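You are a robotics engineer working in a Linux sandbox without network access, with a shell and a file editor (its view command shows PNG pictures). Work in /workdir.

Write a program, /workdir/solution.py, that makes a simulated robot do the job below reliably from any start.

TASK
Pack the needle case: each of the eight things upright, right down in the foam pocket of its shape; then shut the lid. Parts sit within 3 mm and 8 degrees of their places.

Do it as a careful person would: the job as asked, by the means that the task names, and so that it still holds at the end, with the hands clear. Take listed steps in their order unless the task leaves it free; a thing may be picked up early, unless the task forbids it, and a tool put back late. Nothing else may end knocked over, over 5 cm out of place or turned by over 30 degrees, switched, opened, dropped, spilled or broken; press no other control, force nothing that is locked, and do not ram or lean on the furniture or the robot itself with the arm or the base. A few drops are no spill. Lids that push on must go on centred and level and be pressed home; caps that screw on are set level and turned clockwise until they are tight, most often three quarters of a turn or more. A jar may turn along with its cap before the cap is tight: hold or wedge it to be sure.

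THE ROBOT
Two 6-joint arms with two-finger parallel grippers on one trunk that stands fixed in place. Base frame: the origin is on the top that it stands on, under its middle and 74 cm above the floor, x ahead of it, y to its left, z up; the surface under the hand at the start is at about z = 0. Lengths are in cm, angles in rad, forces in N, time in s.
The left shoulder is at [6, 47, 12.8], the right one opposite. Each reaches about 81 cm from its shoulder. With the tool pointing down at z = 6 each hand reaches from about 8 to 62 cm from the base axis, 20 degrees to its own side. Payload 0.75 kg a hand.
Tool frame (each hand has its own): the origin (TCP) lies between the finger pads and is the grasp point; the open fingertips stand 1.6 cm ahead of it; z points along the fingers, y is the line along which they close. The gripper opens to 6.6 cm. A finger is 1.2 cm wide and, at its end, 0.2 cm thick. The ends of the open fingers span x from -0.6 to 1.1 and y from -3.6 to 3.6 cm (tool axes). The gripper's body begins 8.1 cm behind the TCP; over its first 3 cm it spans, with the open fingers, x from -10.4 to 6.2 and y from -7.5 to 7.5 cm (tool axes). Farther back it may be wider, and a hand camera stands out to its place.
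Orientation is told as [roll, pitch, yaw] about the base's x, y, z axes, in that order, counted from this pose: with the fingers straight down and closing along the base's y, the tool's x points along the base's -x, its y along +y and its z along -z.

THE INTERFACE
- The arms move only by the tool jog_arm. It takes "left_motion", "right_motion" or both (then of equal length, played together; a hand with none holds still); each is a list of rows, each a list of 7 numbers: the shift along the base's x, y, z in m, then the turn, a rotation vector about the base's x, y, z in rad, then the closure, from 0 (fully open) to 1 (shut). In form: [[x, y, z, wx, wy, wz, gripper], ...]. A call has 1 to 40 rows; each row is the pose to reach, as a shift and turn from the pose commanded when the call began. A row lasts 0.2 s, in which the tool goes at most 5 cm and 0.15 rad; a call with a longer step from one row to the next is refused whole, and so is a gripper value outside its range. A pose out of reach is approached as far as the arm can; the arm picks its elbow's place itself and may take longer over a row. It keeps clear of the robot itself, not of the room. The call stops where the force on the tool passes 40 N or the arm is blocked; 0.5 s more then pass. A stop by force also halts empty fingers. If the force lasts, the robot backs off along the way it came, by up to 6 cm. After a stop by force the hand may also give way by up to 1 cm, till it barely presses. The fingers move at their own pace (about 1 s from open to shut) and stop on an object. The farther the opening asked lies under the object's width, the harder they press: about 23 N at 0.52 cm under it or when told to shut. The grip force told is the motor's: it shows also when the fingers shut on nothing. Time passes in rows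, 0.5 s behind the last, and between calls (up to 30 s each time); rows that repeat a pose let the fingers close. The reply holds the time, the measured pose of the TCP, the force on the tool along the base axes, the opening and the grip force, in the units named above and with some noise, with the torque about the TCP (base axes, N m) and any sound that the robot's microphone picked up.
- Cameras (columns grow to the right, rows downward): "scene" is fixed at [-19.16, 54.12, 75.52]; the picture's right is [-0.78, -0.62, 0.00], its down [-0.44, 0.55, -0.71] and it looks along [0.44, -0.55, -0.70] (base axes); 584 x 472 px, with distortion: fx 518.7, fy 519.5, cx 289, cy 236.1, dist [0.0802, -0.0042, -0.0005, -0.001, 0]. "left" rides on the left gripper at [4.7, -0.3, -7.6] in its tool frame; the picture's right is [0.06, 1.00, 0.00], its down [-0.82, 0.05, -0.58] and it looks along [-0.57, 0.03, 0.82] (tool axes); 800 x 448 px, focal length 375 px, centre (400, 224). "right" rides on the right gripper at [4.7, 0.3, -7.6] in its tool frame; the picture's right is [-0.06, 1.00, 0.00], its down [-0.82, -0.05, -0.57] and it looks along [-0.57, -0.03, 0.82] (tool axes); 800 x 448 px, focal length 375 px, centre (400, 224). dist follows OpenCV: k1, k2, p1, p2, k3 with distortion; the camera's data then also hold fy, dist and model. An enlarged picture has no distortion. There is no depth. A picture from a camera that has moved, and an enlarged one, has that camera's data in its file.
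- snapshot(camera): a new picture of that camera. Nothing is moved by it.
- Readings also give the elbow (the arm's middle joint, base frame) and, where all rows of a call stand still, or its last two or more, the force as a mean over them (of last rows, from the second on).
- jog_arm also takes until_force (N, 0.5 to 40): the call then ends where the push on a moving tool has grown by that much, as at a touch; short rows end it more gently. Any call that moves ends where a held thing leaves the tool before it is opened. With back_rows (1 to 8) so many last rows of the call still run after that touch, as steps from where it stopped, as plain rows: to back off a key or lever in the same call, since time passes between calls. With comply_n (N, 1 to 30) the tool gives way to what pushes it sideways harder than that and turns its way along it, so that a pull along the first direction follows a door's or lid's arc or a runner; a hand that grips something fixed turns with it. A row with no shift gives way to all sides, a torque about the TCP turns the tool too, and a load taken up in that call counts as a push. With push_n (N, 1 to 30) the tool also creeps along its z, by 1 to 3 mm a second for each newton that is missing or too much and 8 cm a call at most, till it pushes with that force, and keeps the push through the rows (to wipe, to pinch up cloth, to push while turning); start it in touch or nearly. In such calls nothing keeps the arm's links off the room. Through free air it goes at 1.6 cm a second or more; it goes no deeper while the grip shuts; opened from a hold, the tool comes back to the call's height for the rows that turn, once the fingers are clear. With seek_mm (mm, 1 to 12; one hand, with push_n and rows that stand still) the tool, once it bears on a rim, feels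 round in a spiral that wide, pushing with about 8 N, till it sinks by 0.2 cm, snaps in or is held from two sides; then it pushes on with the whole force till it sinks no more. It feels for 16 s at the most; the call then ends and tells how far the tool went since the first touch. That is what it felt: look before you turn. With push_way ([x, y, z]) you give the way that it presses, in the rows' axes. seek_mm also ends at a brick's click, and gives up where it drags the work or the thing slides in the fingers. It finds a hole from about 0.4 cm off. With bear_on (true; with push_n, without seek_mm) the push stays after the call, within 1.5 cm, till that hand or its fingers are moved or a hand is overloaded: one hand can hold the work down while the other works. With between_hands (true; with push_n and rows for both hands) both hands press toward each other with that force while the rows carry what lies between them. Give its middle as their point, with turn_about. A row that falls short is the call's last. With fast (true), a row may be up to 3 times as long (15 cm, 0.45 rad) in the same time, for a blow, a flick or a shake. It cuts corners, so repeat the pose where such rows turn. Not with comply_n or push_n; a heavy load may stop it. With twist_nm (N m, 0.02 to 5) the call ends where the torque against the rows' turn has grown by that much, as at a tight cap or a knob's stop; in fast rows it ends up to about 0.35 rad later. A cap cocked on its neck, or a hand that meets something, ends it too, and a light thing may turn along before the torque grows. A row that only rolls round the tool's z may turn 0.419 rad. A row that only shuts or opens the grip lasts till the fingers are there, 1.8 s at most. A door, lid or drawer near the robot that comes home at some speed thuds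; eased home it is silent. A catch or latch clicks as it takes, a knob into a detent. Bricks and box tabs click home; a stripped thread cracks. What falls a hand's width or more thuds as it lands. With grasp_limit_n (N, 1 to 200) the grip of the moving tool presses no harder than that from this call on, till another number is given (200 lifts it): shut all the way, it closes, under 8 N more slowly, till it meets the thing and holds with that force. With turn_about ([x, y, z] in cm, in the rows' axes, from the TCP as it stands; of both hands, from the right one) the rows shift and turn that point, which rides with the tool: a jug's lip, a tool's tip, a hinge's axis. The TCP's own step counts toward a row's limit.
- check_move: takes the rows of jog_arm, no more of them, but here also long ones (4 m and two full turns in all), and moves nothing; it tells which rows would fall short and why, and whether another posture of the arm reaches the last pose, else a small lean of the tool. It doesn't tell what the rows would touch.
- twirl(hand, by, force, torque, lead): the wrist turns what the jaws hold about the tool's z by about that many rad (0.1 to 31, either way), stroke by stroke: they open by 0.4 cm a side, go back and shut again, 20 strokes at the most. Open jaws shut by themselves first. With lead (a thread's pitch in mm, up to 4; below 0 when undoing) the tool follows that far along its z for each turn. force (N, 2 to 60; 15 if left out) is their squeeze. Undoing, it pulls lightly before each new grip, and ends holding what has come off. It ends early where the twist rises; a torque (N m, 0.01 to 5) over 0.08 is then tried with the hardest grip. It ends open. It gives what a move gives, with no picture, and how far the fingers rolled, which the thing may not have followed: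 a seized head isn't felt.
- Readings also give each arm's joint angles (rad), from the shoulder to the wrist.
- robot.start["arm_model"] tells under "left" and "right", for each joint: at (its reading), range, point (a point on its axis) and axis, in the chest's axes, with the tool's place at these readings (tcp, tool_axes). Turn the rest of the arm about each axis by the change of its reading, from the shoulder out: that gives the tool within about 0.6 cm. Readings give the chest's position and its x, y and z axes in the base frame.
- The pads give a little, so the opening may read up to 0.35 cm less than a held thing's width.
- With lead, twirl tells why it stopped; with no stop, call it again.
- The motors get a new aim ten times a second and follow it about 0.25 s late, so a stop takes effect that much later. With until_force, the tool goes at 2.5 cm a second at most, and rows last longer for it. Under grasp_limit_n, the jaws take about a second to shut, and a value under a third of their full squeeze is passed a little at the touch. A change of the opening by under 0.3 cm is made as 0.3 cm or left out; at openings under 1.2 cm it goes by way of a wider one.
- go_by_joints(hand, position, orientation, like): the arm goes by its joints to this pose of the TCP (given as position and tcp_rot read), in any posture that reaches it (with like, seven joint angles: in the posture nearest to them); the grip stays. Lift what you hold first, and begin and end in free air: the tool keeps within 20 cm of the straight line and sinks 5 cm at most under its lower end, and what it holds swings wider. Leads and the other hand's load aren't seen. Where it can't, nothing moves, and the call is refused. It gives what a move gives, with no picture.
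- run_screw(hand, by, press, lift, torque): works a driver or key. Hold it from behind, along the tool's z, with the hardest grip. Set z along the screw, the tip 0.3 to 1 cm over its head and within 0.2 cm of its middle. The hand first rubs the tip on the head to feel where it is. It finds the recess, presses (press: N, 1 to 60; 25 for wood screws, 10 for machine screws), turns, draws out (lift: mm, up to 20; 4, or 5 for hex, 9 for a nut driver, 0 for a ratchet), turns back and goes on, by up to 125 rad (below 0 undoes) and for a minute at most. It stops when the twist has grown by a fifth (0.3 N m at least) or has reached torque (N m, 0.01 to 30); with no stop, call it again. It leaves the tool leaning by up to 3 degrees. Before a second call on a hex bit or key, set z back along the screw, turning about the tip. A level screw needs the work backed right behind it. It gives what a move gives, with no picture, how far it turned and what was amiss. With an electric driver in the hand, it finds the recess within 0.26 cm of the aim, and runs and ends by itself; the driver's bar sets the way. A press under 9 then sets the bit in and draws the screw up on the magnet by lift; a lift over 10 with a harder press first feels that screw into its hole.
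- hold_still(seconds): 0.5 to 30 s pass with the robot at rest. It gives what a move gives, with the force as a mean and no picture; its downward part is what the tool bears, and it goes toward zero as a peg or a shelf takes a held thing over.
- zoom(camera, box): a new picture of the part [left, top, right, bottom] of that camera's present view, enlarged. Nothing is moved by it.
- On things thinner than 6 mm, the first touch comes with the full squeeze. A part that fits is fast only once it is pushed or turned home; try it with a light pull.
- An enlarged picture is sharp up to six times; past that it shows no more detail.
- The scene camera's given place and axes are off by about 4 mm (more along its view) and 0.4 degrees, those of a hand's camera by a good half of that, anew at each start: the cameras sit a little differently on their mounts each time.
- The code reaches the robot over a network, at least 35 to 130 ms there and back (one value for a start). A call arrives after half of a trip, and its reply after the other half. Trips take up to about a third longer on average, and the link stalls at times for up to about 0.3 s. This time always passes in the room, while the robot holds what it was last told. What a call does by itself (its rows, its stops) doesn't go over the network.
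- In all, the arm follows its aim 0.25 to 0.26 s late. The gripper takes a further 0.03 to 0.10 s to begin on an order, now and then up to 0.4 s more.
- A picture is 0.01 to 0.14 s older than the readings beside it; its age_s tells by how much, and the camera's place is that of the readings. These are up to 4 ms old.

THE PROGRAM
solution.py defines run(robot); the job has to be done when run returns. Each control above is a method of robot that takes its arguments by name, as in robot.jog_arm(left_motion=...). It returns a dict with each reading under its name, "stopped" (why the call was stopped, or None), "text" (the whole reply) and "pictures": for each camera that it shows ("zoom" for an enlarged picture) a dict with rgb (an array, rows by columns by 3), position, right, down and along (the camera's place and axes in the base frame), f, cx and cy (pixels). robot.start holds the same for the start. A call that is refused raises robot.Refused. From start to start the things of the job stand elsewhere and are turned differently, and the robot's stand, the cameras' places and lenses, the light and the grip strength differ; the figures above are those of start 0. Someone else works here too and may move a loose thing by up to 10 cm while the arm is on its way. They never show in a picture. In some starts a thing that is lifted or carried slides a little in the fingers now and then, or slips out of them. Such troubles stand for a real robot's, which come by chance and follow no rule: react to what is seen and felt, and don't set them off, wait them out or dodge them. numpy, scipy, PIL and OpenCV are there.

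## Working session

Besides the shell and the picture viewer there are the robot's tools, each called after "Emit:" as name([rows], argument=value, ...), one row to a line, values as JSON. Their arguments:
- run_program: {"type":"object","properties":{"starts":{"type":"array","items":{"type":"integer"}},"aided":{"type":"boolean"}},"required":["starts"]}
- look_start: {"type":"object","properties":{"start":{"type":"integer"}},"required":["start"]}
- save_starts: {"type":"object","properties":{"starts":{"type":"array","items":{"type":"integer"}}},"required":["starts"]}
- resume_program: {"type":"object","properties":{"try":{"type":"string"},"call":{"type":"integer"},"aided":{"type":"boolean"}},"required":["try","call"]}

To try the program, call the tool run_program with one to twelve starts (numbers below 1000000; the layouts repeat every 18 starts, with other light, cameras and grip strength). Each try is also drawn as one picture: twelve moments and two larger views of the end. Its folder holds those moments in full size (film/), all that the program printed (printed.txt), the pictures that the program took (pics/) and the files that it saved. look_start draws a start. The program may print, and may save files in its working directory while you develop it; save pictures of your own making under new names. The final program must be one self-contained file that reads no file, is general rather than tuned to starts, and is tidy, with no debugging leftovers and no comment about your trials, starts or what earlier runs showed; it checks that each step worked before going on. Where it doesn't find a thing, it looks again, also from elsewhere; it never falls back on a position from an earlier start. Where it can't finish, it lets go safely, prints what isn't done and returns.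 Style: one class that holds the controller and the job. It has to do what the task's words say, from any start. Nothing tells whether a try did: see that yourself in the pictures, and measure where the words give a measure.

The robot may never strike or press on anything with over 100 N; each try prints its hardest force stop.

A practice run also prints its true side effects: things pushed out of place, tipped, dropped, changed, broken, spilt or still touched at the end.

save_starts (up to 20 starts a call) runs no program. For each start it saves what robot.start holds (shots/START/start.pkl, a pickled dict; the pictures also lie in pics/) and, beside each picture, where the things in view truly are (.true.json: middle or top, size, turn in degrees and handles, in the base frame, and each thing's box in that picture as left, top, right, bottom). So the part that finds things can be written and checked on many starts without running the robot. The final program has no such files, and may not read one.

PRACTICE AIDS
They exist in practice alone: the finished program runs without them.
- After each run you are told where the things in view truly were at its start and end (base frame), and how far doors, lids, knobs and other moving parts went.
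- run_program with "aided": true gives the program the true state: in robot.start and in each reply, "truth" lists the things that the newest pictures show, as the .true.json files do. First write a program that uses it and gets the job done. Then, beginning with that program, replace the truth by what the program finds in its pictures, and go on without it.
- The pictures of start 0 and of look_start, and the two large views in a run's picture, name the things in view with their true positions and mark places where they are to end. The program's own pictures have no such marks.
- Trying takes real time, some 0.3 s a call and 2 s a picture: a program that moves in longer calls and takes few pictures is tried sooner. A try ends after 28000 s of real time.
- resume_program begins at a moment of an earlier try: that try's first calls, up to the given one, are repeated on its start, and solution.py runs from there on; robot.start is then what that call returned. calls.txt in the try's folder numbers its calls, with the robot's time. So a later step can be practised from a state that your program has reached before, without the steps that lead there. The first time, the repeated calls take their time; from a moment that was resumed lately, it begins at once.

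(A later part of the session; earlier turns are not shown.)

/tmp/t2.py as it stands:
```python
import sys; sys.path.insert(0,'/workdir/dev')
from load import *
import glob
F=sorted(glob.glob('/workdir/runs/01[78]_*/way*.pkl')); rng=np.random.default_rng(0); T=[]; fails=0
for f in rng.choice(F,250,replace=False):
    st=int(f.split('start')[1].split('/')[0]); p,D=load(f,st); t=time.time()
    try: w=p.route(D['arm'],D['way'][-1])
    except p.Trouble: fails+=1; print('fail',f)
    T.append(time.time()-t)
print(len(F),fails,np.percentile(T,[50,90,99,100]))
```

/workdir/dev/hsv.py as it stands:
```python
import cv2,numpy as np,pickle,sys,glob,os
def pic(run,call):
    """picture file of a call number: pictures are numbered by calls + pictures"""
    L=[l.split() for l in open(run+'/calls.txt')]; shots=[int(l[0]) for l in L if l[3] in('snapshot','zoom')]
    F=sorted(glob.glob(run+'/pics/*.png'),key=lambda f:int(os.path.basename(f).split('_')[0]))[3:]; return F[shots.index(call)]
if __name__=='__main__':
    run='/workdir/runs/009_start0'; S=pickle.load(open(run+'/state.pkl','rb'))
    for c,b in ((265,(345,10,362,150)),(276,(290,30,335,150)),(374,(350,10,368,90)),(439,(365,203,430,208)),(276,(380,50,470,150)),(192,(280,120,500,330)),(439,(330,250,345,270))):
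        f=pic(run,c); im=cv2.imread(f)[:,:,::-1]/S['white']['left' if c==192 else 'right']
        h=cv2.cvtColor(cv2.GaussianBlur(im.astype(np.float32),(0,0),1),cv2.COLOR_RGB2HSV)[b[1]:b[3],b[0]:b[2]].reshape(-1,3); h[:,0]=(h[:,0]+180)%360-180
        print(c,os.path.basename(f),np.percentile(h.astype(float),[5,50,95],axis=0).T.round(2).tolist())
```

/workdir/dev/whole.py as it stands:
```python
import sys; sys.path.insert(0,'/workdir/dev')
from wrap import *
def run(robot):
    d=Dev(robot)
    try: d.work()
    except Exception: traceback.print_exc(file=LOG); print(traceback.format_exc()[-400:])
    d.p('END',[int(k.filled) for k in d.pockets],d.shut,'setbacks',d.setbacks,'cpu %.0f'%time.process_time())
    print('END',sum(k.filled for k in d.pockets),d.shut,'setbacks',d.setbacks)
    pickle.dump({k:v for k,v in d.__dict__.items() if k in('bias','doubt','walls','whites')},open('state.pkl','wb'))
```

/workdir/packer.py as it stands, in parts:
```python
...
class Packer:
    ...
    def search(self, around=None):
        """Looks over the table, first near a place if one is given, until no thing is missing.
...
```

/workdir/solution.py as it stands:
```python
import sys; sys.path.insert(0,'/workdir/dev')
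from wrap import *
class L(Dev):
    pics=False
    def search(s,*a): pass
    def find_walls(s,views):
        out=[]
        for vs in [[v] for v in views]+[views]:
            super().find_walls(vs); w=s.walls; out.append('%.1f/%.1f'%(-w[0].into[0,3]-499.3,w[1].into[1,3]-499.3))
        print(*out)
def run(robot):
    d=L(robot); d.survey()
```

```bash
cd /workdir && cp dev/whole.py solution.py && cat dev/odd.py | head -40
```

```text
import sys,re,glob
for run in sys.argv[1:]:
  for d in sorted(glob.glob(f'/workdir/runs/{run}*'),key=lambda d:(d.split('_')[0],int(d.split('start')[1].split('_')[0]))):
    print('#',d.split('/')[-1]); last=''
    for l in open(d+'/log.txt'):
        l=l.rstrip()
        if 'MOVE' in l: last=l
        n=[float(x) for x in re.findall(r'-?\d+\.\d*',l)]
        odd=any(w in l for w in('STOPPED','DROP','Setback','LID 1','TRUECASE','EXAMINE','SLIP','False','WRONG','RELAY',' at ','Traceback','Error','thud','reach','END','Not done','UP[')) 
        if 'Setback: dropped' in l or ' at fall' in l or 'every row' in l or ' at command' in l or 'case scene' in l: odd=False
        if '] case ' in l and int(l[1:l.index(']')])<60: odd=False
        if ' held ' in l and 'err' in l:
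            e=[float(x) for x in l.split('err [')[1].split(']')[0].split()]; odd|=max(abs(e[0]),abs(e[1]))>.17
        if ' obs ' in l and odd: l=l.split('(')[0].rsplit(' ',1)[0]+' '+' '.join(x for x in re.findall(r'\w+\([^)]*\)',l) if any(w in x for w in('WRONG','UP','?')))
        if odd:
            if last and last!=l: print('  ',last[:70])
            last=''; print('  ',re.sub(r' +',' ',l)[:170])
```

Emit:
run_program(starts=[2009,2017,2018,2023,2029,2034], aided=true)

```text
start 2009: the program ran to its end; ended at 784 s after 379 calls; force stops 0; side effects: none; picture: runs/039_start2009/film.png
truly, at the start (base frame, cm): needle case middle [34.3, -8.9, 2.3], turned -97.0 degrees; record weight middle [17.7, -27.5, 2.0], turned 95.0 degrees; record centre middle [37.5, 23.6, 1.3], turned -123.0 degrees; record centre middle [19.4, -36.3, 1.3], turned -5.0 degrees; stylus cleaner bottle middle [13.3, 21.8, 2.8], turned 16.0 degrees; record brush middle [27.3, -36.7, 1.7], turned -61.0 degrees; stylus box middle [52.8, 1.5, 1.7], turned -135.0 degrees; stylus box middle [40.3, -40.4, 1.7], turned -151.0 degrees; music drive middle [13.2, -5.1, 2.2], turned 78.0 degrees; needle case lid middle [49.4, -10.8, 11.6], turned to 110.0 degrees (shut 0.0, open 110.0)
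truly, at the end (base frame, cm): needle case middle [34.3, -8.9, 2.3], turned -97.0 degrees; record centre middle [38.6, -13.7, 4.5], turned 156.0 degrees; stylus cleaner bottle middle [38.4, -19.3, 4.0], turned -8.0 degrees; stylus box middle [31.6, -13.9, 4.3], turned -7.0 degrees; stylus box middle [32.2, -9.0, 4.3], turned -97.0 degrees; music drive middle [31.3, -18.9, 4.0], turned 83.0 degrees; needle case lid middle [35.6, -9.1, 7.3], turned to -0.0 degrees (shut 0.0, open 110.0)
truly, parts that move: needle case lid turns from 0 (shut) to 110 (open) degrees: 110 at the start, -0 to 110 on the way, -0 at the end
END 8 True setbacks 0

start 2017: the program ran to its end; ended at 840 s after 374 calls; force stops 0; side effects: none; picture: runs/039_start2017/film.png
truly, at the start (base frame, cm): needle case middle [33.1, -2.3, 2.3], turned -89.0 degrees; record weight middle [27.2, -22.3, 2.0], turned 57.0 degrees; record centre middle [35.5, 35.5, 1.3], turned 64.0 degrees; record centre middle [28.5, -38.1, 1.3], turned 25.0 degrees; stylus cleaner bottle middle [18.7, 14.4, 2.8], turned 114.0 degrees; record brush middle [47.6, -24.0, 1.7], turned 16.0 degrees; stylus box middle [58.0, 18.2, 1.7], turned 25.0 degrees; stylus box middle [45.8, -38.9, 1.7], turned -32.0 degrees; music drive middle [50.6, 7.9, 2.2], turned -178.0 degrees; needle case lid middle [48.3, -1.9, 11.6], turned to 110.0 degrees (shut 0.0, open 110.0)
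truly, at the end (base frame, cm): needle case middle [33.1, -2.3, 2.3], turned -89.0 degrees; record centre middle [38.0, -0.2, 4.5], turned 15.0 degrees; record centre middle [38.1, -6.3, 4.5], turned 60.0 degrees; stylus cleaner bottle middle [38.6, -11.9, 4.0], turned 89.0 degrees; stylus box middle [31.2, -7.8, 4.3], turned 1.0 degrees; stylus box middle [31.0, -2.8, 4.3], turned 1.0 degrees; music drive middle [31.6, -12.6, 4.0], turned -88.0 degrees; needle case lid middle [34.4, -2.3, 7.3], turned to -0.0 degrees (shut 0.0, open 110.0)
truly, parts that move: needle case lid turns from 0 (shut) to 110 (open) degrees: 110 at the start, -0 to 110 on the way, -0 at the end
END 8 True setbacks 0

start 2018: the program ran to its end; ended at 736 s after 330 calls; force stops 0; side effects: none; picture: runs/039_start2018/film.png
truly, at the start (base frame, cm): needle case middle [32.9, -1.3, 2.3], turned 132.0 degrees; record weight middle [19.8, -25.1, 2.0], turned 69.0 degrees; record centre middle [30.7, 38.4, 1.3], turned 28.0 degrees; record centre middle [2.1, -21.3, 1.3], turned 156.0 degrees; stylus cleaner bottle middle [29.7, 19.3, 2.8], turned 121.0 degrees; record brush middle [44.2, -35.2, 1.7], turned -60.0 degrees; stylus box middle [51.0, 19.1, 1.7], turned -87.0 degrees; stylus box middle [34.4, -32.4, 1.7], turned -166.0 degrees; music drive middle [12.9, 18.2, 2.2], turned 36.0 degrees; needle case lid middle [21.7, -11.5, 11.6], turned to 110.0 degrees (shut 0.0, open 110.0)
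truly, at the end (base frame, cm): needle case middle [32.9, -1.3, 2.3], turned 132.0 degrees; record weight middle [35.3, -11.2, 4.8], turned -60.0 degrees; record centre middle [26.5, -1.4, 4.5], turned 41.0 degrees; record centre middle [30.6, -6.0, 4.5], turned 166.0 degrees; stylus cleaner bottle middle [22.4, 2.4, 4.0], turned 130.0 degrees; record brush middle [39.6, -5.3, 4.3], turned -48.0 degrees; stylus box middle [30.9, 4.0, 4.3], turned -138.0 degrees; stylus box middle [34.2, 0.5, 4.3], turned -138.0 degrees; music drive middle [27.4, 7.6, 4.0], turned -48.0 degrees; needle case lid middle [32.0, -2.2, 7.3], turned to -0.0 degrees (shut 0.0, open 110.0)
truly, parts that move: needle case lid turns from 0 (shut) to 110 (open) degrees: 110 at the start, -0 to 110 on the way, -0 at the end
END 8 True setbacks 0

start 2023: the program ran to its end; ended at 872 s after 372 calls; force stops 0; side effects: none; picture: runs/039_start2023/film.png
truly, at the start (base frame, cm): needle case middle [37.2, 3.3, 2.3], turned -164.0 degrees; record weight middle [13.8, 4.2, 2.0], turned -172.0 degrees; record centre middle [5.1, 10.7, 1.3], turned 16.0 degrees; record centre middle [46.8, -15.3, 1.3], turned -148.0 degrees; stylus cleaner bottle middle [33.3, 33.2, 2.8], turned 19.0 degrees; record brush middle [7.0, -24.7, 1.7], turned -128.0 degrees; stylus box middle [21.9, 22.5, 1.7], turned -34.0 degrees; stylus box middle [13.1, -3.6, 1.7], turned 109.0 degrees; music drive middle [10.7, 34.0, 2.2], turned -72.0 degrees; needle case lid middle [41.3, -11.3, 11.6], turned to 110.0 degrees (shut 0.0, open 110.0)
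truly, at the end (base frame, cm): needle case middle [37.2, 3.3, 2.3], turned -164.0 degrees; record weight middle [47.2, 1.0, 4.8], turned 176.0 degrees; record centre middle [40.5, -0.9, 4.5], turned 69.0 degrees; record centre middle [34.6, -2.6, 4.5], turned 92.0 degrees; stylus cleaner bottle middle [29.2, -4.4, 4.0], turned 35.0 degrees; record brush middle [43.8, 7.6, 4.3], turned 16.0 degrees; stylus box middle [36.3, 5.2, 4.3], turned 15.0 degrees; stylus box middle [31.4, 3.8, 4.3], turned 105.0 degrees; music drive middle [26.9, 2.2, 4.0], turned -164.0 degrees; needle case lid middle [37.5, 2.1, 7.3], turned to -0.0 degrees (shut 0.0, open 110.0)
truly, parts that move: needle case lid turns from 0 (shut) to 110 (open) degrees: 110 at the start, -0 to 110 on the way, -0 at the end
END 8 True setbacks 0

start 2029: the program ran to its end; ended at 841 s after 390 calls; force stops 0; side effects: none; picture: runs/039_start2029/film.png
truly, at the start (base frame, cm): needle case middle [26.2, -3.0, 2.3], turned -166.0 degrees; record weight middle [16.1, -23.1, 2.0], turned -68.0 degrees; record centre middle [28.5, 17.2, 1.3], turned -33.0 degrees; record centre middle [19.2, -46.0, 1.3], turned -173.0 degrees; stylus cleaner bottle middle [44.5, 29.9, 2.8], turned -99.0 degrees; stylus box middle [26.5, 29.3, 1.7], turned 125.0 degrees; stylus box middle [45.7, -9.1, 1.7], turned -73.0 degrees; music drive middle [15.8, 14.1, 2.2], turned -141.0 degrees; needle case lid middle [29.9, -17.7, 11.6], turned to 110.0 degrees (shut 0.0, open 110.0)
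truly, at the end (base frame, cm): needle case middle [26.2, -3.0, 2.3], turned -166.0 degrees; record centre middle [23.4, -8.7, 4.5], turned -45.0 degrees; stylus cleaner bottle middle [18.0, -10.4, 4.0], turned -153.0 degrees; stylus box middle [25.4, -1.1, 4.3], turned 104.0 degrees; stylus box middle [20.5, -2.3, 4.3], turned -168.0 degrees; music drive middle [15.8, -3.8, 4.0], turned -166.0 degrees; needle case lid middle [26.5, -4.2, 7.3], turned to -0.0 degrees (shut 0.0, open 110.0)
truly, parts that move: needle case lid turns from 0 (shut) to 110 (open) degrees: 110 at the start, -0 to 110 on the way, -0 at the end
END 8 True setbacks 2

start 2034: the program ran to its end; ended at 749 s after 351 calls; force stops 0; side effects: none; picture: runs/039_start2034/film.png
truly, at the start (base frame, cm): needle case middle [28.6, 2.3, 2.3], turned 8.0 degrees; record weight middle [27.2, -27.0, 2.0], turned -143.0 degrees; record centre middle [13.9, 31.0, 1.3], turned 77.0 degrees; record centre middle [52.8, -32.4, 1.3], turned 29.0 degrees; stylus cleaner bottle middle [10.1, 17.2, 2.8], turned -143.0 degrees; record brush middle [12.3, -16.1, 1.7], turned -110.0 degrees; stylus box middle [20.6, 26.5, 1.7], turned 18.0 degrees; stylus box middle [27.5, -46.2, 1.7], turned -157.0 degrees; music drive middle [9.6, 3.6, 2.2], turned 170.0 degrees; needle case lid middle [26.5, 17.3, 11.6], turned to 110.0 degrees (shut 0.0, open 110.0)
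truly, at the end (base frame, cm): needle case middle [28.6, 2.3, 2.3], turned 8.0 degrees; record weight middle [19.1, 6.0, 4.8], turned -107.0 degrees; record centre middle [25.9, 6.9, 4.5], turned 76.0 degrees; record centre middle [32.1, 7.7, 4.5], turned 31.0 degrees; stylus cleaner bottle middle [37.6, 8.8, 4.0], turned -99.0 degrees; record brush middle [21.6, -1.0, 4.3], turned -172.0 degrees; stylus box middle [29.3, 0.2, 4.3], turned 98.0 degrees; stylus box middle [34.3, 1.0, 4.3], turned -172.0 degrees; music drive middle [39.1, 2.0, 4.0], turned -172.0 degrees; needle case lid middle [28.4, 3.5, 7.3], turned to -0.0 degrees (shut 0.0, open 110.0)
truly, parts that move: needle case lid turns from 0 (shut) to 110 (open) degrees: 110 at the start, -0 to 110 on the way, -0 at the end
END 8 True setbacks 1
```

```bash
cd /workdir && python3 dev/odd.py 039 | head -80
```

```text
# 039_start2009
   [231] === MOVE box left 27.0 RELAY [20.02 0.47 0. ] [0. 0. 1.] w 3.2 lean 45
   [300] === MOVE drive right 3.1 direct w 1.6 lean 5
   [374] LID 1.6
   [379] END [1, 1, 1, 1, 1, 1, 1, 1] True setbacks 0 cpu 42
# 039_start2017
   [269] === MOVE drive left 23.5 RELAY [ 28.18 -25.68 0. ] [0. 0. 1.] w 1.6 lean 60
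   [288] held drive 0.91/80/0.66 0.91/89/0.74 d [-0.01 0.04 -0.01 -0. ] err [ 0.02 -0.21 -0.04] tilt 0.7 vs 2
   [293] === MOVE drive right 2.5 direct w 1.6 lean 5
   [374] END [1, 1, 1, 1, 1, 1, 1, 1] True setbacks 0 cpu 56
# 039_start2018
   [253] === MOVE drive left 2.8 direct w 1.6 lean 5
   [324] LID 1.7
   [330] END [1, 1, 1, 1, 1, 1, 1, 1] True setbacks 0 cpu 37
# 039_start2023
   [144] === MOVE brush right 8.1 direct w 2.2 lean 30
   [164] held brush SLIP 0.81/72/0.53 0.82/114/0.84 d [ 0.14 -0.12 0.23 2.69] err [ 0.01 -0.02 -0.04] tilt 3.1 vs 3
   [173] === MOVE centre right 7.4 direct w 3.8 lean 40
   [193] held centre SLIP 0.90/91/0.61 0.91/111/0.74 d [-0.07 -0.12 0.08 0.53] err [-0.07 0.04 -0.02] tilt 0.9 vs 1
   [290] === MOVE bottle left 1.6 direct w 1.6 lean 10
   [372] END [1, 1, 1, 1, 1, 1, 1, 1] True setbacks 0 cpu 73
# 039_start2029
   [84] === MOVE weight right 7.1 direct w 2.4 lean 45
   [96] STOPPED stopped in row 11 (right hand): the held thing left the tool; the commanded pose is now th
   Setback: the right arm did not finish its move (stopped in row 11 (right hand): the held thing left the tool).
   [118] EXAMINE weight(15.8,-23.3 0.94/1.0 err0.1) 1.034-0.00 1.012-0.00 1.010-0.00 0.996-0.00 0.994-0.00
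   [178] === MOVE box right 14.5 direct w 3.2 lean 45
   [184] at hold < take < advance
   Setback: the right hand has no room for the stylus box.
   [186] === MOVE box right 19.7 direct w 3.2 lean 60
   [207] held box SLIP 0.86/69/0.57 0.87/97/0.80 d [-0.06 -0.11 0.12 -0.1 ] err [ 0.02 -0.09 0.01] tilt 0.3 vs 1
   [309] === MOVE bottle left 1.6 direct w 1.6 lean 15
   [385] LID 1.6
   [390] END [1, 1, 1, 1, 1, 1, 1, 1] True setbacks 2 cpu 56
# 039_start2034
   [99] === MOVE box left 4.8 direct w 3.2 lean 20
   [104] at take < advance
   Setback: the stylus box is not where it was.
   [124] EXAMINE box(16.2,23.1 0.91/1.0 err0.3) 0.998-0.00 0.973-0.00 0.972-0.00 0.958-0.00 0.957-0.00
   [279] === MOVE weight right 1.9 direct w 2.4 lean 10
   [346] LID 1.6
   [351] END [1, 1, 1, 1, 1, 1, 1, 1] True setbacks 1 cpu 43
```

```bash
cd /workdir && cat src/60_handling.py
```

```text
    # ------------------------------------------------------------------------------------------ taking and placing

    def hold(self, arm, thing, grip, taking):
        """The tool's pose and the gap with which to take or leave a thing in this grip."""
        (price,), (pose,), (gap,) = self.holds(arm, thing, [grip], taking, thing, leeway=0.25)
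        if np.isinf(price):
            raise self.Trouble(f'the {arm} hand has no room for the {thing.kind.name}')
        return pose, gap

    def is_near(self, arm, pose):
        miss = change(self.tool(arm) @ PINCH, pose @ PINCH)
        return length(miss[:3]) < 1.6 and length(miss[3:]) < 0.35

    def holding(self, arm):
        return self.hands[arm].held is not None and self.reading[arm + '_finger_gap'] > 0.8

    def present_grip(self, arm):
        """The grip that a hand really has on what it holds."""
        held = self.hands[arm].held
        return Record(pose=inverse(held.pose), width=held.grip.width, price=0)

    def take(self, arm, thing, grip):
        """Comes up to a thing, measures it afresh, grips it and lifts it."""
        pose, gap = self.hold(arm, thing, grip, True)
        for _ in range(4):
            self.set_gap(arm, gap)
            self.travel(arm, self.before(pose))
            view = self.look(arm)
            self.watch_case(view)
            same = [new for new in self.observe(view, thing) if new.kind is thing.kind
                    and length(middle(new) - middle(thing)) < 12]
            if not same:
                self.loose = [other for other in self.loose if other is not thing]
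                raise self.Trouble(f'the {thing.kind.name} is not where it was')
            thing = min(same, key=lambda new: length(middle(new) - middle(thing)))
            if not thing.sure:
                raise self.Trouble(f'the {thing.kind.name} seems to have fallen over')
            pose, gap = self.hold(arm, thing, grip, True)
            if self.is_near(arm, self.before(pose)):
                break
        else:
            raise self.Trouble(f'the {thing.kind.name} does not stay in one place')
        self.set_gap(arm, gap)
        start = self.before(pose)
        self.settle(arm, start, 0.25)
        self.settle(arm, moved(start, 0.45 * change(start, pose)), 0.2)
        thing.sure = False
        self.glide(arm, pose, 0.4, free=False)
        miss = change(self.tool(arm) @ PINCH, pose @ PINCH)[:3]
        if miss @ pose[:3, Z] > 0.7 or length(miss) > 1.2:
            raise self.Trouble(f'the fingers met something at the {thing.kind.name}')
        self.settle(arm, pose, 0.12, tries=2)
        if not -0.6 < self.set_gap(arm, 0) - grip.width < 0.4:
            raise self.Trouble(f'the fingers did not close on the {thing.kind.name}')
        held = self.hands[arm].held = Record(kind=thing.kind, grip=grip, pose=inverse(grip.pose))
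        self.loose = [other for other in self.loose if other is not thing]
        standing = pose @ held.pose
        standing[:2, 3] += change(pose @ PINCH, self.tool(arm) @ PINCH)[:2] * 0.5
        view = self.look_closer(view, Record(kind=held.kind, pose=view.pose @ inverse(view.mount) @ held.pose))
        fit = self.fit_thing([view], held.kind, [(standing, 0)], shift(*standing[:3, 3]),
                             [0.3, 0.3, 0.06, 0.008, 0.008, 0.04], 0.6)
        held.pose = held.anchor = view.mount @ inverse(view.pose) @ (fit.pose if fit.score > 0.6 else standing)
        self.retreat(arm, HOVER @ self.tool(arm))

    def measure_held(self, arm):
        """Looks how the thing lies in the fingers; it may have slid or swung. Tells whether it showed well."""
        held = self.hands[arm].held
        if not self.holding(arm):
            raise self.Trouble(f'the {held.kind.name} has left the fingers')
        view = self.look(arm)
        self.watch_case(view)
        view = self.look_closer(view, Record(kind=held.kind, pose=view.pose @ inverse(view.mount) @ held.pose))
        tool = view.pose @ inverse(view.mount)
        pinch = shift(*(tool @ PINCH)[:3, 3]) @ turn(Z, np.arctan2(-tool[X, Y], tool[Y, Y]))
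        guesses = [(pinch @ shift(z=-slide) @ turn(Y, swing) @ inverse(pinch) @ tool @ held.anchor,
                    0.05 * abs(swing) + 0.02 * abs(slide))
                   for swing, slide in grid([0, -0.2, 0.2, -0.45, 0.45, -0.8, 0.8], [0, 0.8, -1.2])]
        slid = self.fit_thing([view], held.kind, guesses[:1], pinch, [0.05, 0.04, 0.3, 0.006, 0.012, 0.006], 0)
        shifted = self.fit_thing([view], held.kind, guesses, pinch, [0.3, 0.08, 0.5, 0.02, 0.15, 0.02], 1.0,
                                 tries=3 if slid.share > 0.7 else 8, edges=0.6)
        slipped = (shifted.fitting > 1.15 * slid.fitting + 5
                   or (shifted.score > slid.score + 0.04 and shifted.fitting > slid.fitting))
        fit = shifted if slipped else slid
        if fit.score < 0.65 and (fit.fitting < 50 or fit.share < 0.7):
            return False
        held.pose = inverse(tool) @ fit.pose
        if slipped:
            held.anchor = held.pose
        return True

    def bring(self, arm, goal, exactly=True):
        """Carries the held thing to above a goal. Gives the tool's pose that will put it there."""
        held, seen = self.hands[arm].held, False
        for _ in range(5):
            pose, _ = self.hold(arm, goal, self.present_grip(arm), False)
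            if seen and self.is_near(arm, self.above(pose)):
                return pose
            self.travel(arm, self.above(pose))
            seen = self.measure_held(arm) or not exactly
        raise self.Trouble(f'the {held.kind.name} is not seen to stay still in the fingers')

    def above(self, pose):
        """The pose from which the hand lowers a thing."""
        return HOVER @ pose if self.support((pose @ PINCH)[:3, 3]) else shift(z=2.0) @ pose

    def let_go(self, arm):
        """Opens the fingers a little, draws them back and opens them wide."""
        hand = self.hands[arm]
        self.set_gap(arm, max(self.reading[arm + '_finger_gap'], hand.held.grip.width) + LEAVING_ROOM)
        hand.held = None
        self.retreat(arm, self.before(self.tool(arm)))

    def set_down(self, arm, goal, sure=True):
        """Puts the held thing on the table."""
        pose = self.bring(arm, goal, exactly=False)
        self.settle(arm, shift(z=0.6) @ pose, 0.15)
        self.glide(arm, shift(z=-0.15) @ pose, 0.25, free=False)
        self.loose.append(Record(kind=goal.kind, pose=self.tool(arm) @ self.hands[arm].held.pose, seen=0, sure=sure))
        self.let_go(arm)

    def lay_down(self, arm):
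        """Lowers the held thing where it is, and lets go."""
        held = self.hands[arm].held
        corners = carry(self.tool(arm) @ held.pose, (CORNERS + [0, 0, 1]) * held.kind.half)
        self.glide(arm, shift(z=(self.support(corners) - corners[:, Z]).max()) @ self.tool(arm), 0.25, free=False)
        self.let_go(arm)

    def press(self, arm, pose, height):
        """Lowers the held thing to a height over the tool pose that seats it. If it catches, it is pressed
        lightly and rocked in small circles. Tells whether it got there."""
        self.glide(arm, shift(z=height - 0.3) @ pose, 0.25, free=False)
        for radius in (0.2, 0.35, None):
            above = change(pose @ PINCH, self.tool(arm) @ PINCH)[Z]
            if above < height + 0.25 or radius is None:
                return above < height + 0.25
            angles, swell = np.arange(1, 25) * np.pi / 4, np.sqrt(np.abs(np.sin(np.linspace(0.3, np.pi, 24))))
            steps = swell[:, None] * np.c_[radius * np.cos(angles), radius * np.sin(angles), np.zeros((24, 3)),
                                           0.03 * np.sin(0.7 * angles)]
            centre = shift(z=max(height - 0.3, above - 0.7)) @ pose @ PINCH
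            self.drive(arm, solve_joints(arm, moved(centre, steps) @ inverse(PINCH)), free=False)

    def insert(self, arm, pocket):
        """Lowers the held thing into its pocket until it stands on the floor, and checks it there. If it
        catches, it is lifted, measured again and tried a little to the side."""
        depth, entries = FOAM_Z - pocket.seat[Z, 3], 0
        for attempt in range(6):
            aside = turn(Z, 2.4 * attempt)[:3, X] * 0.09 * np.sqrt(attempt)
            pose = shift(*aside) @ self.bring(arm, self.seated(pocket))
            self.settle(arm, shift(z=depth + 0.45) @ pose, 0.05)
            self.doubt[CASE, CASE] += np.diag([0.05, 0.05, 0.003]) ** 2
            if self.press(arm, pose, depth - 0.6):
                entries += 1
                pose[:2, 3] += change(pose @ PINCH, self.tool(arm) @ PINCH)[:2] / 2
                if self.press(arm, pose, 0) or entries == 3:
                    break
            self.glide(arm, HOVER @ pose, 0.5)
        else:
            self.case_doubted = True
            raise self.Trouble(f'the {pocket.kind.name} does not go into its pocket')
        self.let_go(arm)
        pocket.filled = True
        view = self.look(arm)
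        self.watch_case(view)
        self.check(pocket, self.look_closer(view, self.seated(pocket)))

    def sits_right(self, pocket, views):
        """Whether views show the thing right down and upright in its pocket."""
        seat = self.seated(pocket).pose
        guesses = [(shift(z=rise) @ seat, 0.02 * rise) for rise in (0, 0.6, 1.2, 2.2)]
        fit = self.fit_thing(views, pocket.kind, guesses, seat, [0.1, 0.1, 0.5, 0.06, 0.06, 0.04], 0.4, pocket)
        miss = change(seat, fit.pose)
        return fit.score > 0.65 and length(miss[:2]) < 0.3 and -0.27 < miss[Z] < 0.22 and length(miss[3:5]) < 0.1

    def inspect(self, pocket):
        """Whether the thing sits right in two new views from different sides."""
        views = []
        for _ in range(2):
            views.append(self.look_at(self.seated(pocket), views))
        return self.sits_right(pocket, views)

    def check(self, pocket, view):
        """Checks a pocket in a view, and in doubt from two more sides. A thing that sits badly counts as loose."""
        if not self.sits_right(pocket, [view]) and not self.inspect(pocket):
            thing = self.seated(pocket)
            pocket.filled, thing.seen, thing.sure = False, 0, False
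            self.upset.add(thing.kind.name)
            self.loose.append(thing)
            raise self.Trouble(f'the {pocket.kind.name} does not sit right in its pocket')

    def free_hand(self, arm):
        """Sets down what a hand holds, and draws it back."""
        hand = self.hands[arm]
        if self.holding(arm):
            self.retreat(arm, HOVER @ self.tool(arm))
            kind, grip, here = hand.held.kind, self.present_grip(arm), self.tool(arm)[:3, 3]
            goals = [Record(kind=kind, pose=place @ lying, price=5 * steps + 0.1 * length(place[:3, 3] - here))
                     for place in self.free_places(hand.held, 50) for lying, steps in resting(kind)]
            goal = min(goals, key=lambda goal: goal.price + self.holds(arm, goal, [grip], False)[0][0])
            self.set_down(arm, goal, sure=False)
        else:
            hand.held = None
            self.set_gap(arm, max(hand.gap, self.reading[arm + '_finger_gap'] + TAKING_ROOM * (not hand.gap)))
            if self.tool(arm)[Z, 3] < 9:
                self.retreat(arm, self.before(self.tool(arm)))
```

```bash
cd /workdir && sed -n 80,200p dev/wrap.py; grep -h -i "sits" runs/03[679]*/log.txt | head -8
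```

```text
    def trel(s,m): return carry(inverse(truecase(s.robot.case)),m)[0]
    def press(s,arm,pose,height):
        n=s.robot.n; ok=super().press(arm,pose,height); s.p('press %.1f'%height,ok,s.robot.n-n,change(pose@PINCH,s.tool(arm)@PINCH)[:3]); return ok
    def sits_right(s,pocket,views):
        ok=super().sits_right(pocket,views)
        f=s.lastfit; seat=s.seated(pocket); tr=s.true_of(pocket.kind,middle(seat))
        s.p('CHECK',short(pocket.kind),ok,'%.2f'%f.score,change(seat.pose,f.pose)[:5]*[1,1,1,57,57],*(['true',s.trel(tr['centre'])-s.rel(middle(seat)),tr['tilt']] if tr else []))
        s.save(views[-1],'check',[f],True); return ok
    def settle(s,arm,pose,*a,**k):
        n=s.robot.n; m=super().settle(arm,pose,*a,**k)
        if s.verbose or length(m[:2])>.2: s.p('settle',s.robot.n-n,m)
        return m
    def glide(s,arm,pose,pace=0.7,free=True):
        super().glide(arm,pose,pace,free)
        if not free and (s.verbose or length(change(pose@PINCH,s.tool(arm)@PINCH)[:2])>.35): s.p('contact glide',change(pose@PINCH,s.tool(arm)@PINCH)*[1,1,1,57,57,57],s.reading[arm+'_ft_force'])
    def next_move(s):
        m=super().next_move(); pk=m.pocket
        if m: s.p('=== MOVE',short(pk.kind),m.arm,'%.1f'%m.price,'direct' if m.direct else 'RELAY %s %s'%(m.goal.pose[:3,3],m.goal.pose[:3,2]),'w',m.grip.width,'lean %.0f'%np.degrees(np.arccos(-m.grip.pose[2,2])))
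        return m
    def advance(s):
        try: super().advance()
        except Exception as e:
            if not isinstance(e,s.Trouble): log('CRASH',traceback.format_exc()); builtins.print('CRASH',repr(e))
            s.p('at',' < '.join(f.name for f in traceback.extract_tb(sys.exc_info()[2])[::-1] if 'wrap' not in f.filename)); raise
    def dump(s,tag,**extra):
        flat=lambda t:t and dict(vars(t),kind=t.kind.name)
        pickle.dump(dict(reading={k:v for k,v in s.reading.items() if k!='pictures'},bias=s.bias,doubt=s.doubt,walls=s.walls,loose=[flat(t) for t in s.loose],filled=[k.filled for k in s.pockets],lid=s.lid_angle,hands={a:dict(vars(h),held=flat(h.held)) for a,h in s.hands.items()},**extra),open(f'{tag}{s.robot.n}.pkl','wb'))
    def route(s,arm,goal):
        try: way=super().route(arm,goal)
        except s.Trouble: s.dump('route',arm=arm,goal=goal); raise
        s.dump('way',arm=arm,way=way); return way
    def swing_lid(s): s.p('=== LID'); super().swing_lid()
_cv=packer.converge
def _conv(*a,**k): _conv.last=_cv(*a,**k); return _conv.last
packer.converge=_conv
def truecase(T):
    c=[t for t in T if t['name']=='needle case'][0]; return shift(*c['centre'][:2])@turn(Z,np.radians(c['yaw']))@shift(0,1.4)
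```

```bash
cd /workdir && cat src/20_motion.py
```

```text
class Packer:
    """The controller and the job."""

    class Trouble(Exception):
        """A step that can't be done as planned."""

    def __init__(self, robot):
        self.robot = robot
        self.reading = robot.start
        self.random = np.random.default_rng(0)
        self.bias, self.doubt = np.zeros(len(SPREAD)), np.diag(SPREAD ** 2)
        self.case_known, self.lid_angle, self.walls = False, LID_OPEN, []
        self.pockets = [Record(kind=kind, seat=seat, filled=False, failures=0) for kind, seat in POCKETS]
        self.loose, self.upset, self.lost_near, self.setbacks = [], set(), None, 0
        self.surveyed = self.case_doubted = self.shut = False
        self.whites = {name: [self.white_of(picture['rgb'])] for name, picture in robot.start['pictures'].items()}
        self.hands = {}
        for arm in ARMS:
            self.hands[arm] = Record(
                aim=self.read_joints(arm) + SAG, sag=SAG.copy(), play=PLAY.copy(), gap=OPEN, held=None, slack=2.0,
                mount=inverse(tool_pose(arm, self.read_joints(arm))) @ self.camera_of(robot.start['pictures'][arm]))

    # ------------------------------------------------------------------------------------------ moving

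    def read_joints(self, arm):
        """The joint angles as read, refined by the finer reading of the tool's position."""
        joints = np.delete(self.reading[arm + '_joint angles'], 2) * JOINT_SIGNS[arm]
        places = tool_pose(arm, joints + 1e-4 * np.eye(7, 6, -1))[:, :3, 3]
        slopes = (places[1:] - places[0]) / 1e-4
        miss = self.reading[arm + '_position'] - places[0]
        return joints + slopes @ np.linalg.solve(slopes.T @ slopes + 400 * np.eye(3), miss)

    def joints(self, arm):
        """The true joint angles, as far as they are calibrated."""
        return self.read_joints(arm) + self.bias[OFFSETS[arm]]

    def tool(self, arm):
        return tool_pose(arm, self.joints(arm))

    def command(self, arm, aims, may_stop=False):
        """Sends joint aims, one to a row; near the arm's foot they are checked first. A move that ends early
        is trouble, unless it may stop."""
        hand = self.hands[arm]
        for first in range(0, len(aims), 40):
            part = aims[first:first + 40]
            poses = tool_pose(arm, part)
            steps = change(tool_pose(arm, hand.aim), poses) * [0.01, 0.01, 0.01, 1, 1, 1]
            motion = {arm + '_motion': np.c_[steps, np.full(len(part), 1 - hand.gap / OPEN)].tolist()}
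            try:
                if (not may_stop and distances(poses[:, :3, 3], FEET).min() < 10
                        and "robot's body" in self.robot.check_move(**motion)['text']):
                    raise self.Trouble(f'the {arm} arm would meet its own foot')
                self.reading = self.robot.jog_arm(**motion)
            except self.robot.Refused as refusal:
                raise self.Trouble(f'a move of the {arm} arm was refused: {refusal}') from refusal
            hand.aim, stop = part[-1], self.reading['stopped']
            if stop or 'out of reach' in self.reading['text']:
                hand.aim = self.read_joints(arm) + hand.sag
                if not stop and length(change(tool_pose(arm, hand.aim), poses[-1]) * [1, 1, 1, 12, 12, 12]) > 2.5:
                    stop = 'out of reach'
            if stop and not may_stop:
                self.setbacks += 3 * ('blocked' in stop or 'force' in stop)
                raise self.Trouble(f"the {arm} arm did not finish its move ({stop.split(';')[0]})")

    def drive(self, arm, path, free=True, may_stop=False):
        """Leads the arm along a path of true joint angles.

        The aims run ahead of the path by what gravity and friction take from each joint. Moves through
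        free air teach how much that is.
        """
        hand, before = self.hands[arm], self.read_joints(arm)
        path = path - self.bias[OFFSETS[arm]]
        ways, way = [], np.zeros(6)
        for step in np.diff(np.vstack([before, path]), axis=0):
            way = np.where(np.abs(step) > 2e-4, np.sign(step), way)
            ways.append(way)
        aims = path + hand.sag + hand.play * np.array(ways)
        self.command(arm, np.vstack([aims, aims[-1]]), may_stop)
        if free:
            after = self.read_joints(arm)
            lag = hand.aim - after
            sliding = (after - before) * way > 0.0015
            hand.sag = np.where(sliding, lag - hand.play * way, np.clip(hand.sag, lag - hand.play, lag + hand.play))

    @staticmethod
    def span(arm, start, end):
        """The length of a move in joint space, with turns counted at the hand's outer parts."""
        poses = tool_pose(arm, np.linspace(start, end, 7))
        steps = change(poses[:-1], poses[1:])
        return np.maximum(length(steps[:, :3]), 22 * length(steps[:, 3:])).max() * 6

    def swing(self, arm, goal):
        """Moves straight through joint space, starting and ending gently."""
        start = self.joints(arm)
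        share = np.linspace(0, 1, 3 + int(self.span(arm, start, goal) / 1.6))[1:, None]
        self.drive(arm, start + (goal - start) * share ** 2 * (3 - 2 * share))

    def glide(self, arm, pose, pace=0.7, free=True):
        """Moves the tool in a straight line, by `pace` in each row."""
        start = self.tool(arm)
        step = change(start, pose)
        count = 1 + int(max(length(step[:3]), 12 * length(step[3:])) / pace)
        path = solve_joints(arm, moved(start, np.linspace(0, 1, count + 1)[1:, None] * step))
        if not np.abs(np.diff(np.vstack([self.joints(arm), path]), axis=0)).max() < 0.5:
            raise self.Trouble(f'the {arm} arm has no straight way to its goal')
        self.drive(arm, path, free)

    def settle(self, arm, pose, tolerance, tries=6):
        """Glides to a pose and corrects until the fingertips are there. Gives the shift that is left."""
        for _ in range(tries):
            miss = change(self.tool(arm) @ PINCH, pose @ PINCH)
            if length(miss[:3] * [1, 1, 0.5]) < tolerance and length(miss[3:]) < tolerance / 4:
                break
            self.glide(arm, pose)
        return change(self.tool(arm) @ PINCH, pose @ PINCH)[:3]

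    def set_gap(self, arm, gap):
        """Opens or shuts the fingers, and gives the opening that they come to."""
        hand = self.hands[arm]
        gap = float(np.clip(gap, 0, OPEN))
        if gap != hand.gap:
            hand.gap = gap
            self.command(arm, np.tile(hand.aim, (3, 1)), may_stop=True)
        return self.reading[arm + '_finger_gap']

    # ------------------------------------------------------------------------------------------ finding ways

    def case_pose(self, bias=None):
        x, y, yaw = np.moveaxis((self.bias if bias is None else bias)[..., CASE], -1, 0)
        return shift(x, y) @ turn(Z, yaw)

    def lid_pose(self, angle):
        """The lid's frame: on the hinge, with -y toward its front and z out of its top."""
        return self.case_pose() @ HINGE @ turn(X, -angle)

    def lid_boxes(self, angle):
        """The lid and its catch."""
        lid = self.lid_pose(angle)
        return [box(lid @ shift(0, CASE_Y - LID_LENGTH, LID_DEPTH / 2), (CASE_X, CASE_Y, LID_DEPTH / 2)),
                box(lid @ shift(0, -LID_LENGTH - 0.7, 1.5), (3.0, 0.75, 0.5))]

    def case_boxes(self):
        """The case and its handle."""
        return [box(self.case_pose() @ shift(z=FOAM_Z / 2), (CASE_X, CASE_Y, FOAM_Z / 2)),
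                box(self.case_pose() @ shift(0, -9.4, 2.3), (5.5, 1.4, 0.8))]

    def seated(self, pocket):
        """The thing that belongs in a pocket, in its place."""
        return Record(kind=pocket.kind, pose=self.case_pose() @ pocket.seat)

    def thing_boxes(self, but=None):
        things = self.loose + [self.seated(pocket) for pocket in self.pockets if pocket.filled]
        return [thing_box(thing) for thing in things if thing is not but]

    def room_boxes(self):
        """The table, the walls, the mast, and the feet of the arms."""
        return [box(shift(z=-50), (500, 500, 50))] + self.walls + MAST + FEET

    def obstacles(self, but=None):
        """All boxes to keep clear of; until the case is found, also all the room that it could take up."""
        if not self.case_known:
            return self.room_boxes() + [box(shift(40, 0), (45, 28, 21.5)), box(shift(), (500, 500, 7))]
        return self.room_boxes() + self.case_boxes() + self.lid_boxes(self.lid_angle) + self.thing_boxes(but)

    def clearances(self, arm, joints, gap, boxes, held=None):
        """How far each ball of the arm, and each corner of a held thing, stays from the boxes."""
        centres, radii = arm_balls(arm, joints, gap)
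        clear = distances(centres, boxes) - radii - self.hands[arm].slack
        if held is None:
            return clear
        corners = grid([-1, 0, 1], [-1, 1], [0, 2]) * held.kind.half
        return np.concatenate([clear, distances(carry(tool_pose(arm, joints) @ held.pose, corners), boxes)], -1)

    def strain(self, arm, poses, gaps, boxes, leeway=0.0):
        """A price for each tool pose that grows near obstacles and joint limits, and is infinite past them."""
        joints = solve_joints(arm, poses)
        price = np.full(joints.shape[:-1], np.inf)
        good = reserve(joints) > -leeway / 5
        clear = self.clearances(arm, joints[good], gaps[good], boxes)
        tight = np.exp(-np.maximum(clear, 0) / 0.8).sum(-1) * 0.5 + 2 * np.exp(-reserve(joints[good]) / 0.1)
        price[good] = np.where(clear.min(-1) > -leeway, tight, np.inf)
        return price

    def route(self, arm, goal):
        """Joint angles to pass through on a clear way to the goal, with a held thing low and upright."""
        held, start, boxes = self.hands[arm].held, self.joints(arm), self.obstacles()
        gap = self.reading[arm + '_finger_gap']
        least = np.minimum(1.2, self.clearances(arm, np.array([start, goal]), gap, boxes, held).min(0) - 0.25)

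        def price(first, second):
            span = self.span(arm, first, second)
            joints = np.linspace(first, second, 4 + int(span / 1.2))
            clear = self.clearances(arm, joints, gap, boxes, held)
            if (clear < least).any():
                return np.inf
            extra = 6 * np.exp(-clear.min(1) / 1.2)
            if held is not None:
                extra += np.maximum((tool_pose(arm, joints) @ held.pose)[:, Z, 3] - 9, 0) / 5
            return 4 + span * (1 + extra.mean())

        for scatter in (1.0, 1.5, 2.0, 0.6) * 10:
            stops = self.scattered(arm, start, goal, scatter)
            stops = stops[self.clearances(arm, stops, gap, boxes, held).min(1) > 1.5][:int(30 + 20 * scatter)]
            nodes = np.vstack([start, goal, stops])
            places = tool_pose(arm, nodes)[:, :3, 3]
            guesses = 4 + np.maximum(length(places[:, None] - places), 18 * np.abs(nodes[:, None] - nodes).max(-1))
            way = cheapest_way(guesses, lambda i, j: price(nodes[i], nodes[j]))
            if way:
                return nodes[way[1:]]
        raise self.Trouble(f'the {arm} arm finds no clear way')

    def scattered(self, arm, start, goal, scatter):
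        """Postures at random above and around the straight way between two others."""
        count = 500
        share = np.clip(self.random.uniform(-0.4, 1.4, (count, 1)), 0, 1)
        steps = self.random.normal(size=(count, 6)) * self.random.uniform(0, scatter, (count, 1))
        steps[:, Z] = np.abs(steps[:, Z])
        poses = tool_pose(arm, start + share * (goal - start)) @ shift(z=self.random.uniform(-12, 0, count))
        joints = solve_joints(arm, moved(poses, steps * [9, 9, 9, 0.1, 0.1, 0.3]))
        return joints[reserve(joints) > 0]

    def travel(self, arm, pose):
        """Takes the tool to a pose, with the other arm out of the way."""
        self.park('left' if arm == 'right' else 'right')
        for joints in self.route(arm, solve_joints(arm, pose)):
            self.swing(arm, joints)

    def retreat(self, arm, pose):
        """Moves the tool straight toward a pose, as far as there is room."""
        start = self.tool(arm)
        poses = moved(start, np.linspace(0, 1, 8)[:, None] * change(start, pose))
        joints = solve_joints(arm, poses)
        clear = self.clearances(arm, joints, self.reading[arm + '_finger_gap'], self.obstacles()).min(1)
        good = np.cumprod((reserve(joints) > -0.05) & (clear > min(clear[0], 0.5) - 0.3)).sum()
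        if good > 1:
            self.glide(arm, poses[good - 1], 0.5)

    def park(self, arm):
        """Takes the hand up to its own side of the table."""
        home = solve_joints(arm, shift(28, SIDE[arm] * 42, 24) @ DOWN)
        if np.abs(self.joints(arm) - home).max() > 0.15:
            for joints in self.route(arm, home):
                self.swing(arm, joints)

    def rise(self, arm):
        """Lifts the hand by the shoulder alone until it is above the open lid."""
        joints = self.joints(arm)
        while tool_pose(arm, joints)[Z, 3] < 28:
            joints = joints - [0, 0.02, 0, 0, 0, 0]
        self.swing(arm, joints)
```

```bash
cd /workdir && cat > dev/checks.py <<'EOF'
import re,glob,sys,numpy as np
np.set_printoptions(precision=2,suppress=True,linewidth=200)
rows={}
for f in sorted(glob.glob('runs/03[3-9]*/log.txt')+glob.glob('runs/04*/log.txt')):
    for l in open(f):
        m=re.search(r'CHECK (\w+) (\w+) ([\d.]+) \[([^\]]*)\] true \[([^\]]*)\] (\d+)',l)
        if m:
            fit=np.array(m[4].split(),float); tr=np.array(m[5].split(),float)
            rows.setdefault(m[1],[]).append((f,m[2]=='True',float(m[3]),fit,tr,int(m[6])))
for k,r in rows.items():
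    good=[x for x in r if abs(x[4][2])<.06 and x[5]<=1]
    z=np.array([x[3][2] for x in good]); t=np.array([np.hypot(*x[3][3:5]) for x in good])
    print(k,len(r),len(good),'z',np.percentile(z,[0,5,50,95,100]),'tilt',np.percentile(t,[50,90,97,100]),'false alarms',sum(not x[1] for x in good))
    for x in r:
        if not(abs(x[4][2])<.06 and x[5]<=1): print('   ',x[0][5:-8],*x[1:])
EOF
python3 dev/checks.py
```

```text
drive 57 57 z [-0.15 -0.13 -0.04  0.02  0.1 ] tilt [1.14 1.88 2.38 2.7 ] false alarms 0
box 113 113 z [-0.15 -0.02  0.05  0.1   0.14] tilt [0.3  0.56 0.71 0.94] false alarms 0
bottle 57 57 z [-0.15 -0.12 -0.05  0.08  0.13] tilt [0.96 1.58 1.78 1.93] false alarms 0
centre 114 114 z [-0.26 -0.1  -0.03  0.04  0.12] tilt [0.87 1.26 1.4  1.6 ] false alarms 0
brush 58 54 z [-0.08 -0.06  0.03  0.1   0.12] tilt [0.77 1.33 1.73 1.76] false alarms 0
    037_start2011 True 0.91 [ 0.08  0.04  0.2   0.06 -3.54] [-0.09 -0.06  0.3 ] 5
    037_start2013 True 0.83 [ 0.09  0.05  0.21  0.23 -2.49] [0.12 0.12 0.3 ] 5
    037_start2013 False 0.91 [ 0.01 -0.01  0.56 -1.37 -2.98] [0.12 0.12 0.3 ] 5
    037_start2013 True 0.97 [ 0.07  0.02  0.19  1.61 -3.41] [0.12 0.12 0.3 ] 5
weight 58 58 z [-0.13 -0.1  -0.04  0.02  0.34] tilt [0.55 0.83 1.04 1.68] false alarms 1
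```

```bash
cd /workdir && cat dev/t2.py; cat dev/load.py; grep -n "slack" src/*.py; grep -h "not where it was" -B6 runs/0[23]*/log.txt | grep -c obs
```

```text
from t1 import *
NAME={k.name:k for k in KINDS}
def thingpose(t):
    return shift(*t['centre'][:2])@turn(Z,np.radians(t['yaw']+(90 if 'drive' in t['name'] else 0)))
def world(i):
    p=mk(i); T=truth(i); v=p.view_of('scene',p.robot.start['pictures']['scene']); p.find_walls(v)
    C=casepose(T); p.case_known=True; p.bias[CASE]=C[0,3],C[1,3],np.arctan2(C[1,0],C[0,0])
    p.loose=[Record(kind=NAME[t['name']],pose=thingpose(t),seen=1) for t in T if t['name'] in NAME]
    for h in p.hands.values(): h.slack=0
    return p
if __name__=='__main__':
  for i in map(int,sys.argv[1:]):
    p=world(i); s=''; t0=time.time()
    for n in range(16):
        try: m=p.next_move(); pk=m.pocket
        except p.Trouble: break
        pr,tl,_=p.holds(m.arm,m.goal,[m.grip],False,m.thing)
        s+=' %s:%s%.0f/%.0f%s%s'%(m.thing.kind.name.split()[-1][:3],m.arm[0],m.price,np.degrees(np.arccos(-tl[0,2,2])),'' if m.direct else 'RELAY','*' if m.grip.price>=3 else '')
        if m.direct: pk.filled=True; p.loose=[t for t in p.loose if t is not m.thing]
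        else: m.thing.pose=m.goal.pose
    print(i,s,'LEFT' if p.loose else '',[t.kind.name for t in p.loose],'%.1fs'%(time.time()-t0),flush=True)
from t1 import *
NAME={k.name:k for k in KINDS}
def load(f,start):
    D=pickle.load(open(f,'rb')); p=mk(start if os.path.exists(f'/workdir/shots/{start}') else start%18); un=lambda t:t and Record(**dict(t,kind=NAME[t['kind']]))
    p.reading=D['reading']; p.bias,p.doubt,p.walls,p.lid_angle,p.case_known=D['bias'],D['doubt'],D['walls'],D['lid'],True
    p.loose=[un(t) for t in D['loose']]
    for k,f in zip(p.pockets,D['filled']): k.filled=f
    for a,h in D['hands'].items(): p.hands[a]=Record(**dict(h,held=un(h['held'])))
    return p,D
import glob,os
from hsv import pic
def replay(run,call):
    """the packer as it stood before a picture, and that picture as a view"""
    start=int(run.split('start')[1]); run='/workdir/runs/'+run
    f=max((f for f in glob.glob(run+'/way*.pkl') if int(f.split('way')[1][:-4])<call),key=lambda f:int(f.split('way')[1][:-4]))
    p,D=load(f,start); p.whites=pickle.load(open(run+"/state.pkl","rb"))["whites"] if os.path.exists(run+"/state.pkl") else p.whites
    F=pic(run,call); J=json.load(open(F[:-4]+'.json')); P=dict(J,rgb=cv2.imread(F)[:,:,::-1].copy()); arm=D['arm']
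    P={k:(np.array(v) if type(v)==list else v) for k,v in P.items()}
    q=solve_joints(arm,p.camera_of(P)@inverse(p.hands[arm].mount)); p.read_joints=lambda a,o=p.read_joints:q if a==arm else o(a)
    return p,D,p.view_of(arm,P)
src/20_motion.py:22:                aim=self.read_joints(arm) + SAG, sag=SAG.copy(), play=PLAY.copy(), gap=OPEN, held=None, slack=2.0,
src/20_motion.py:170:        clear = distances(centres, boxes) - radii - self.hands[arm].slack
src/30_seeing.py:254:                    or (not hand.slack and self.fit_case(view))):
src/30_seeing.py:255:                hand.slack, self.case_doubted = max(0.0, hand.slack - 1), False
76
```

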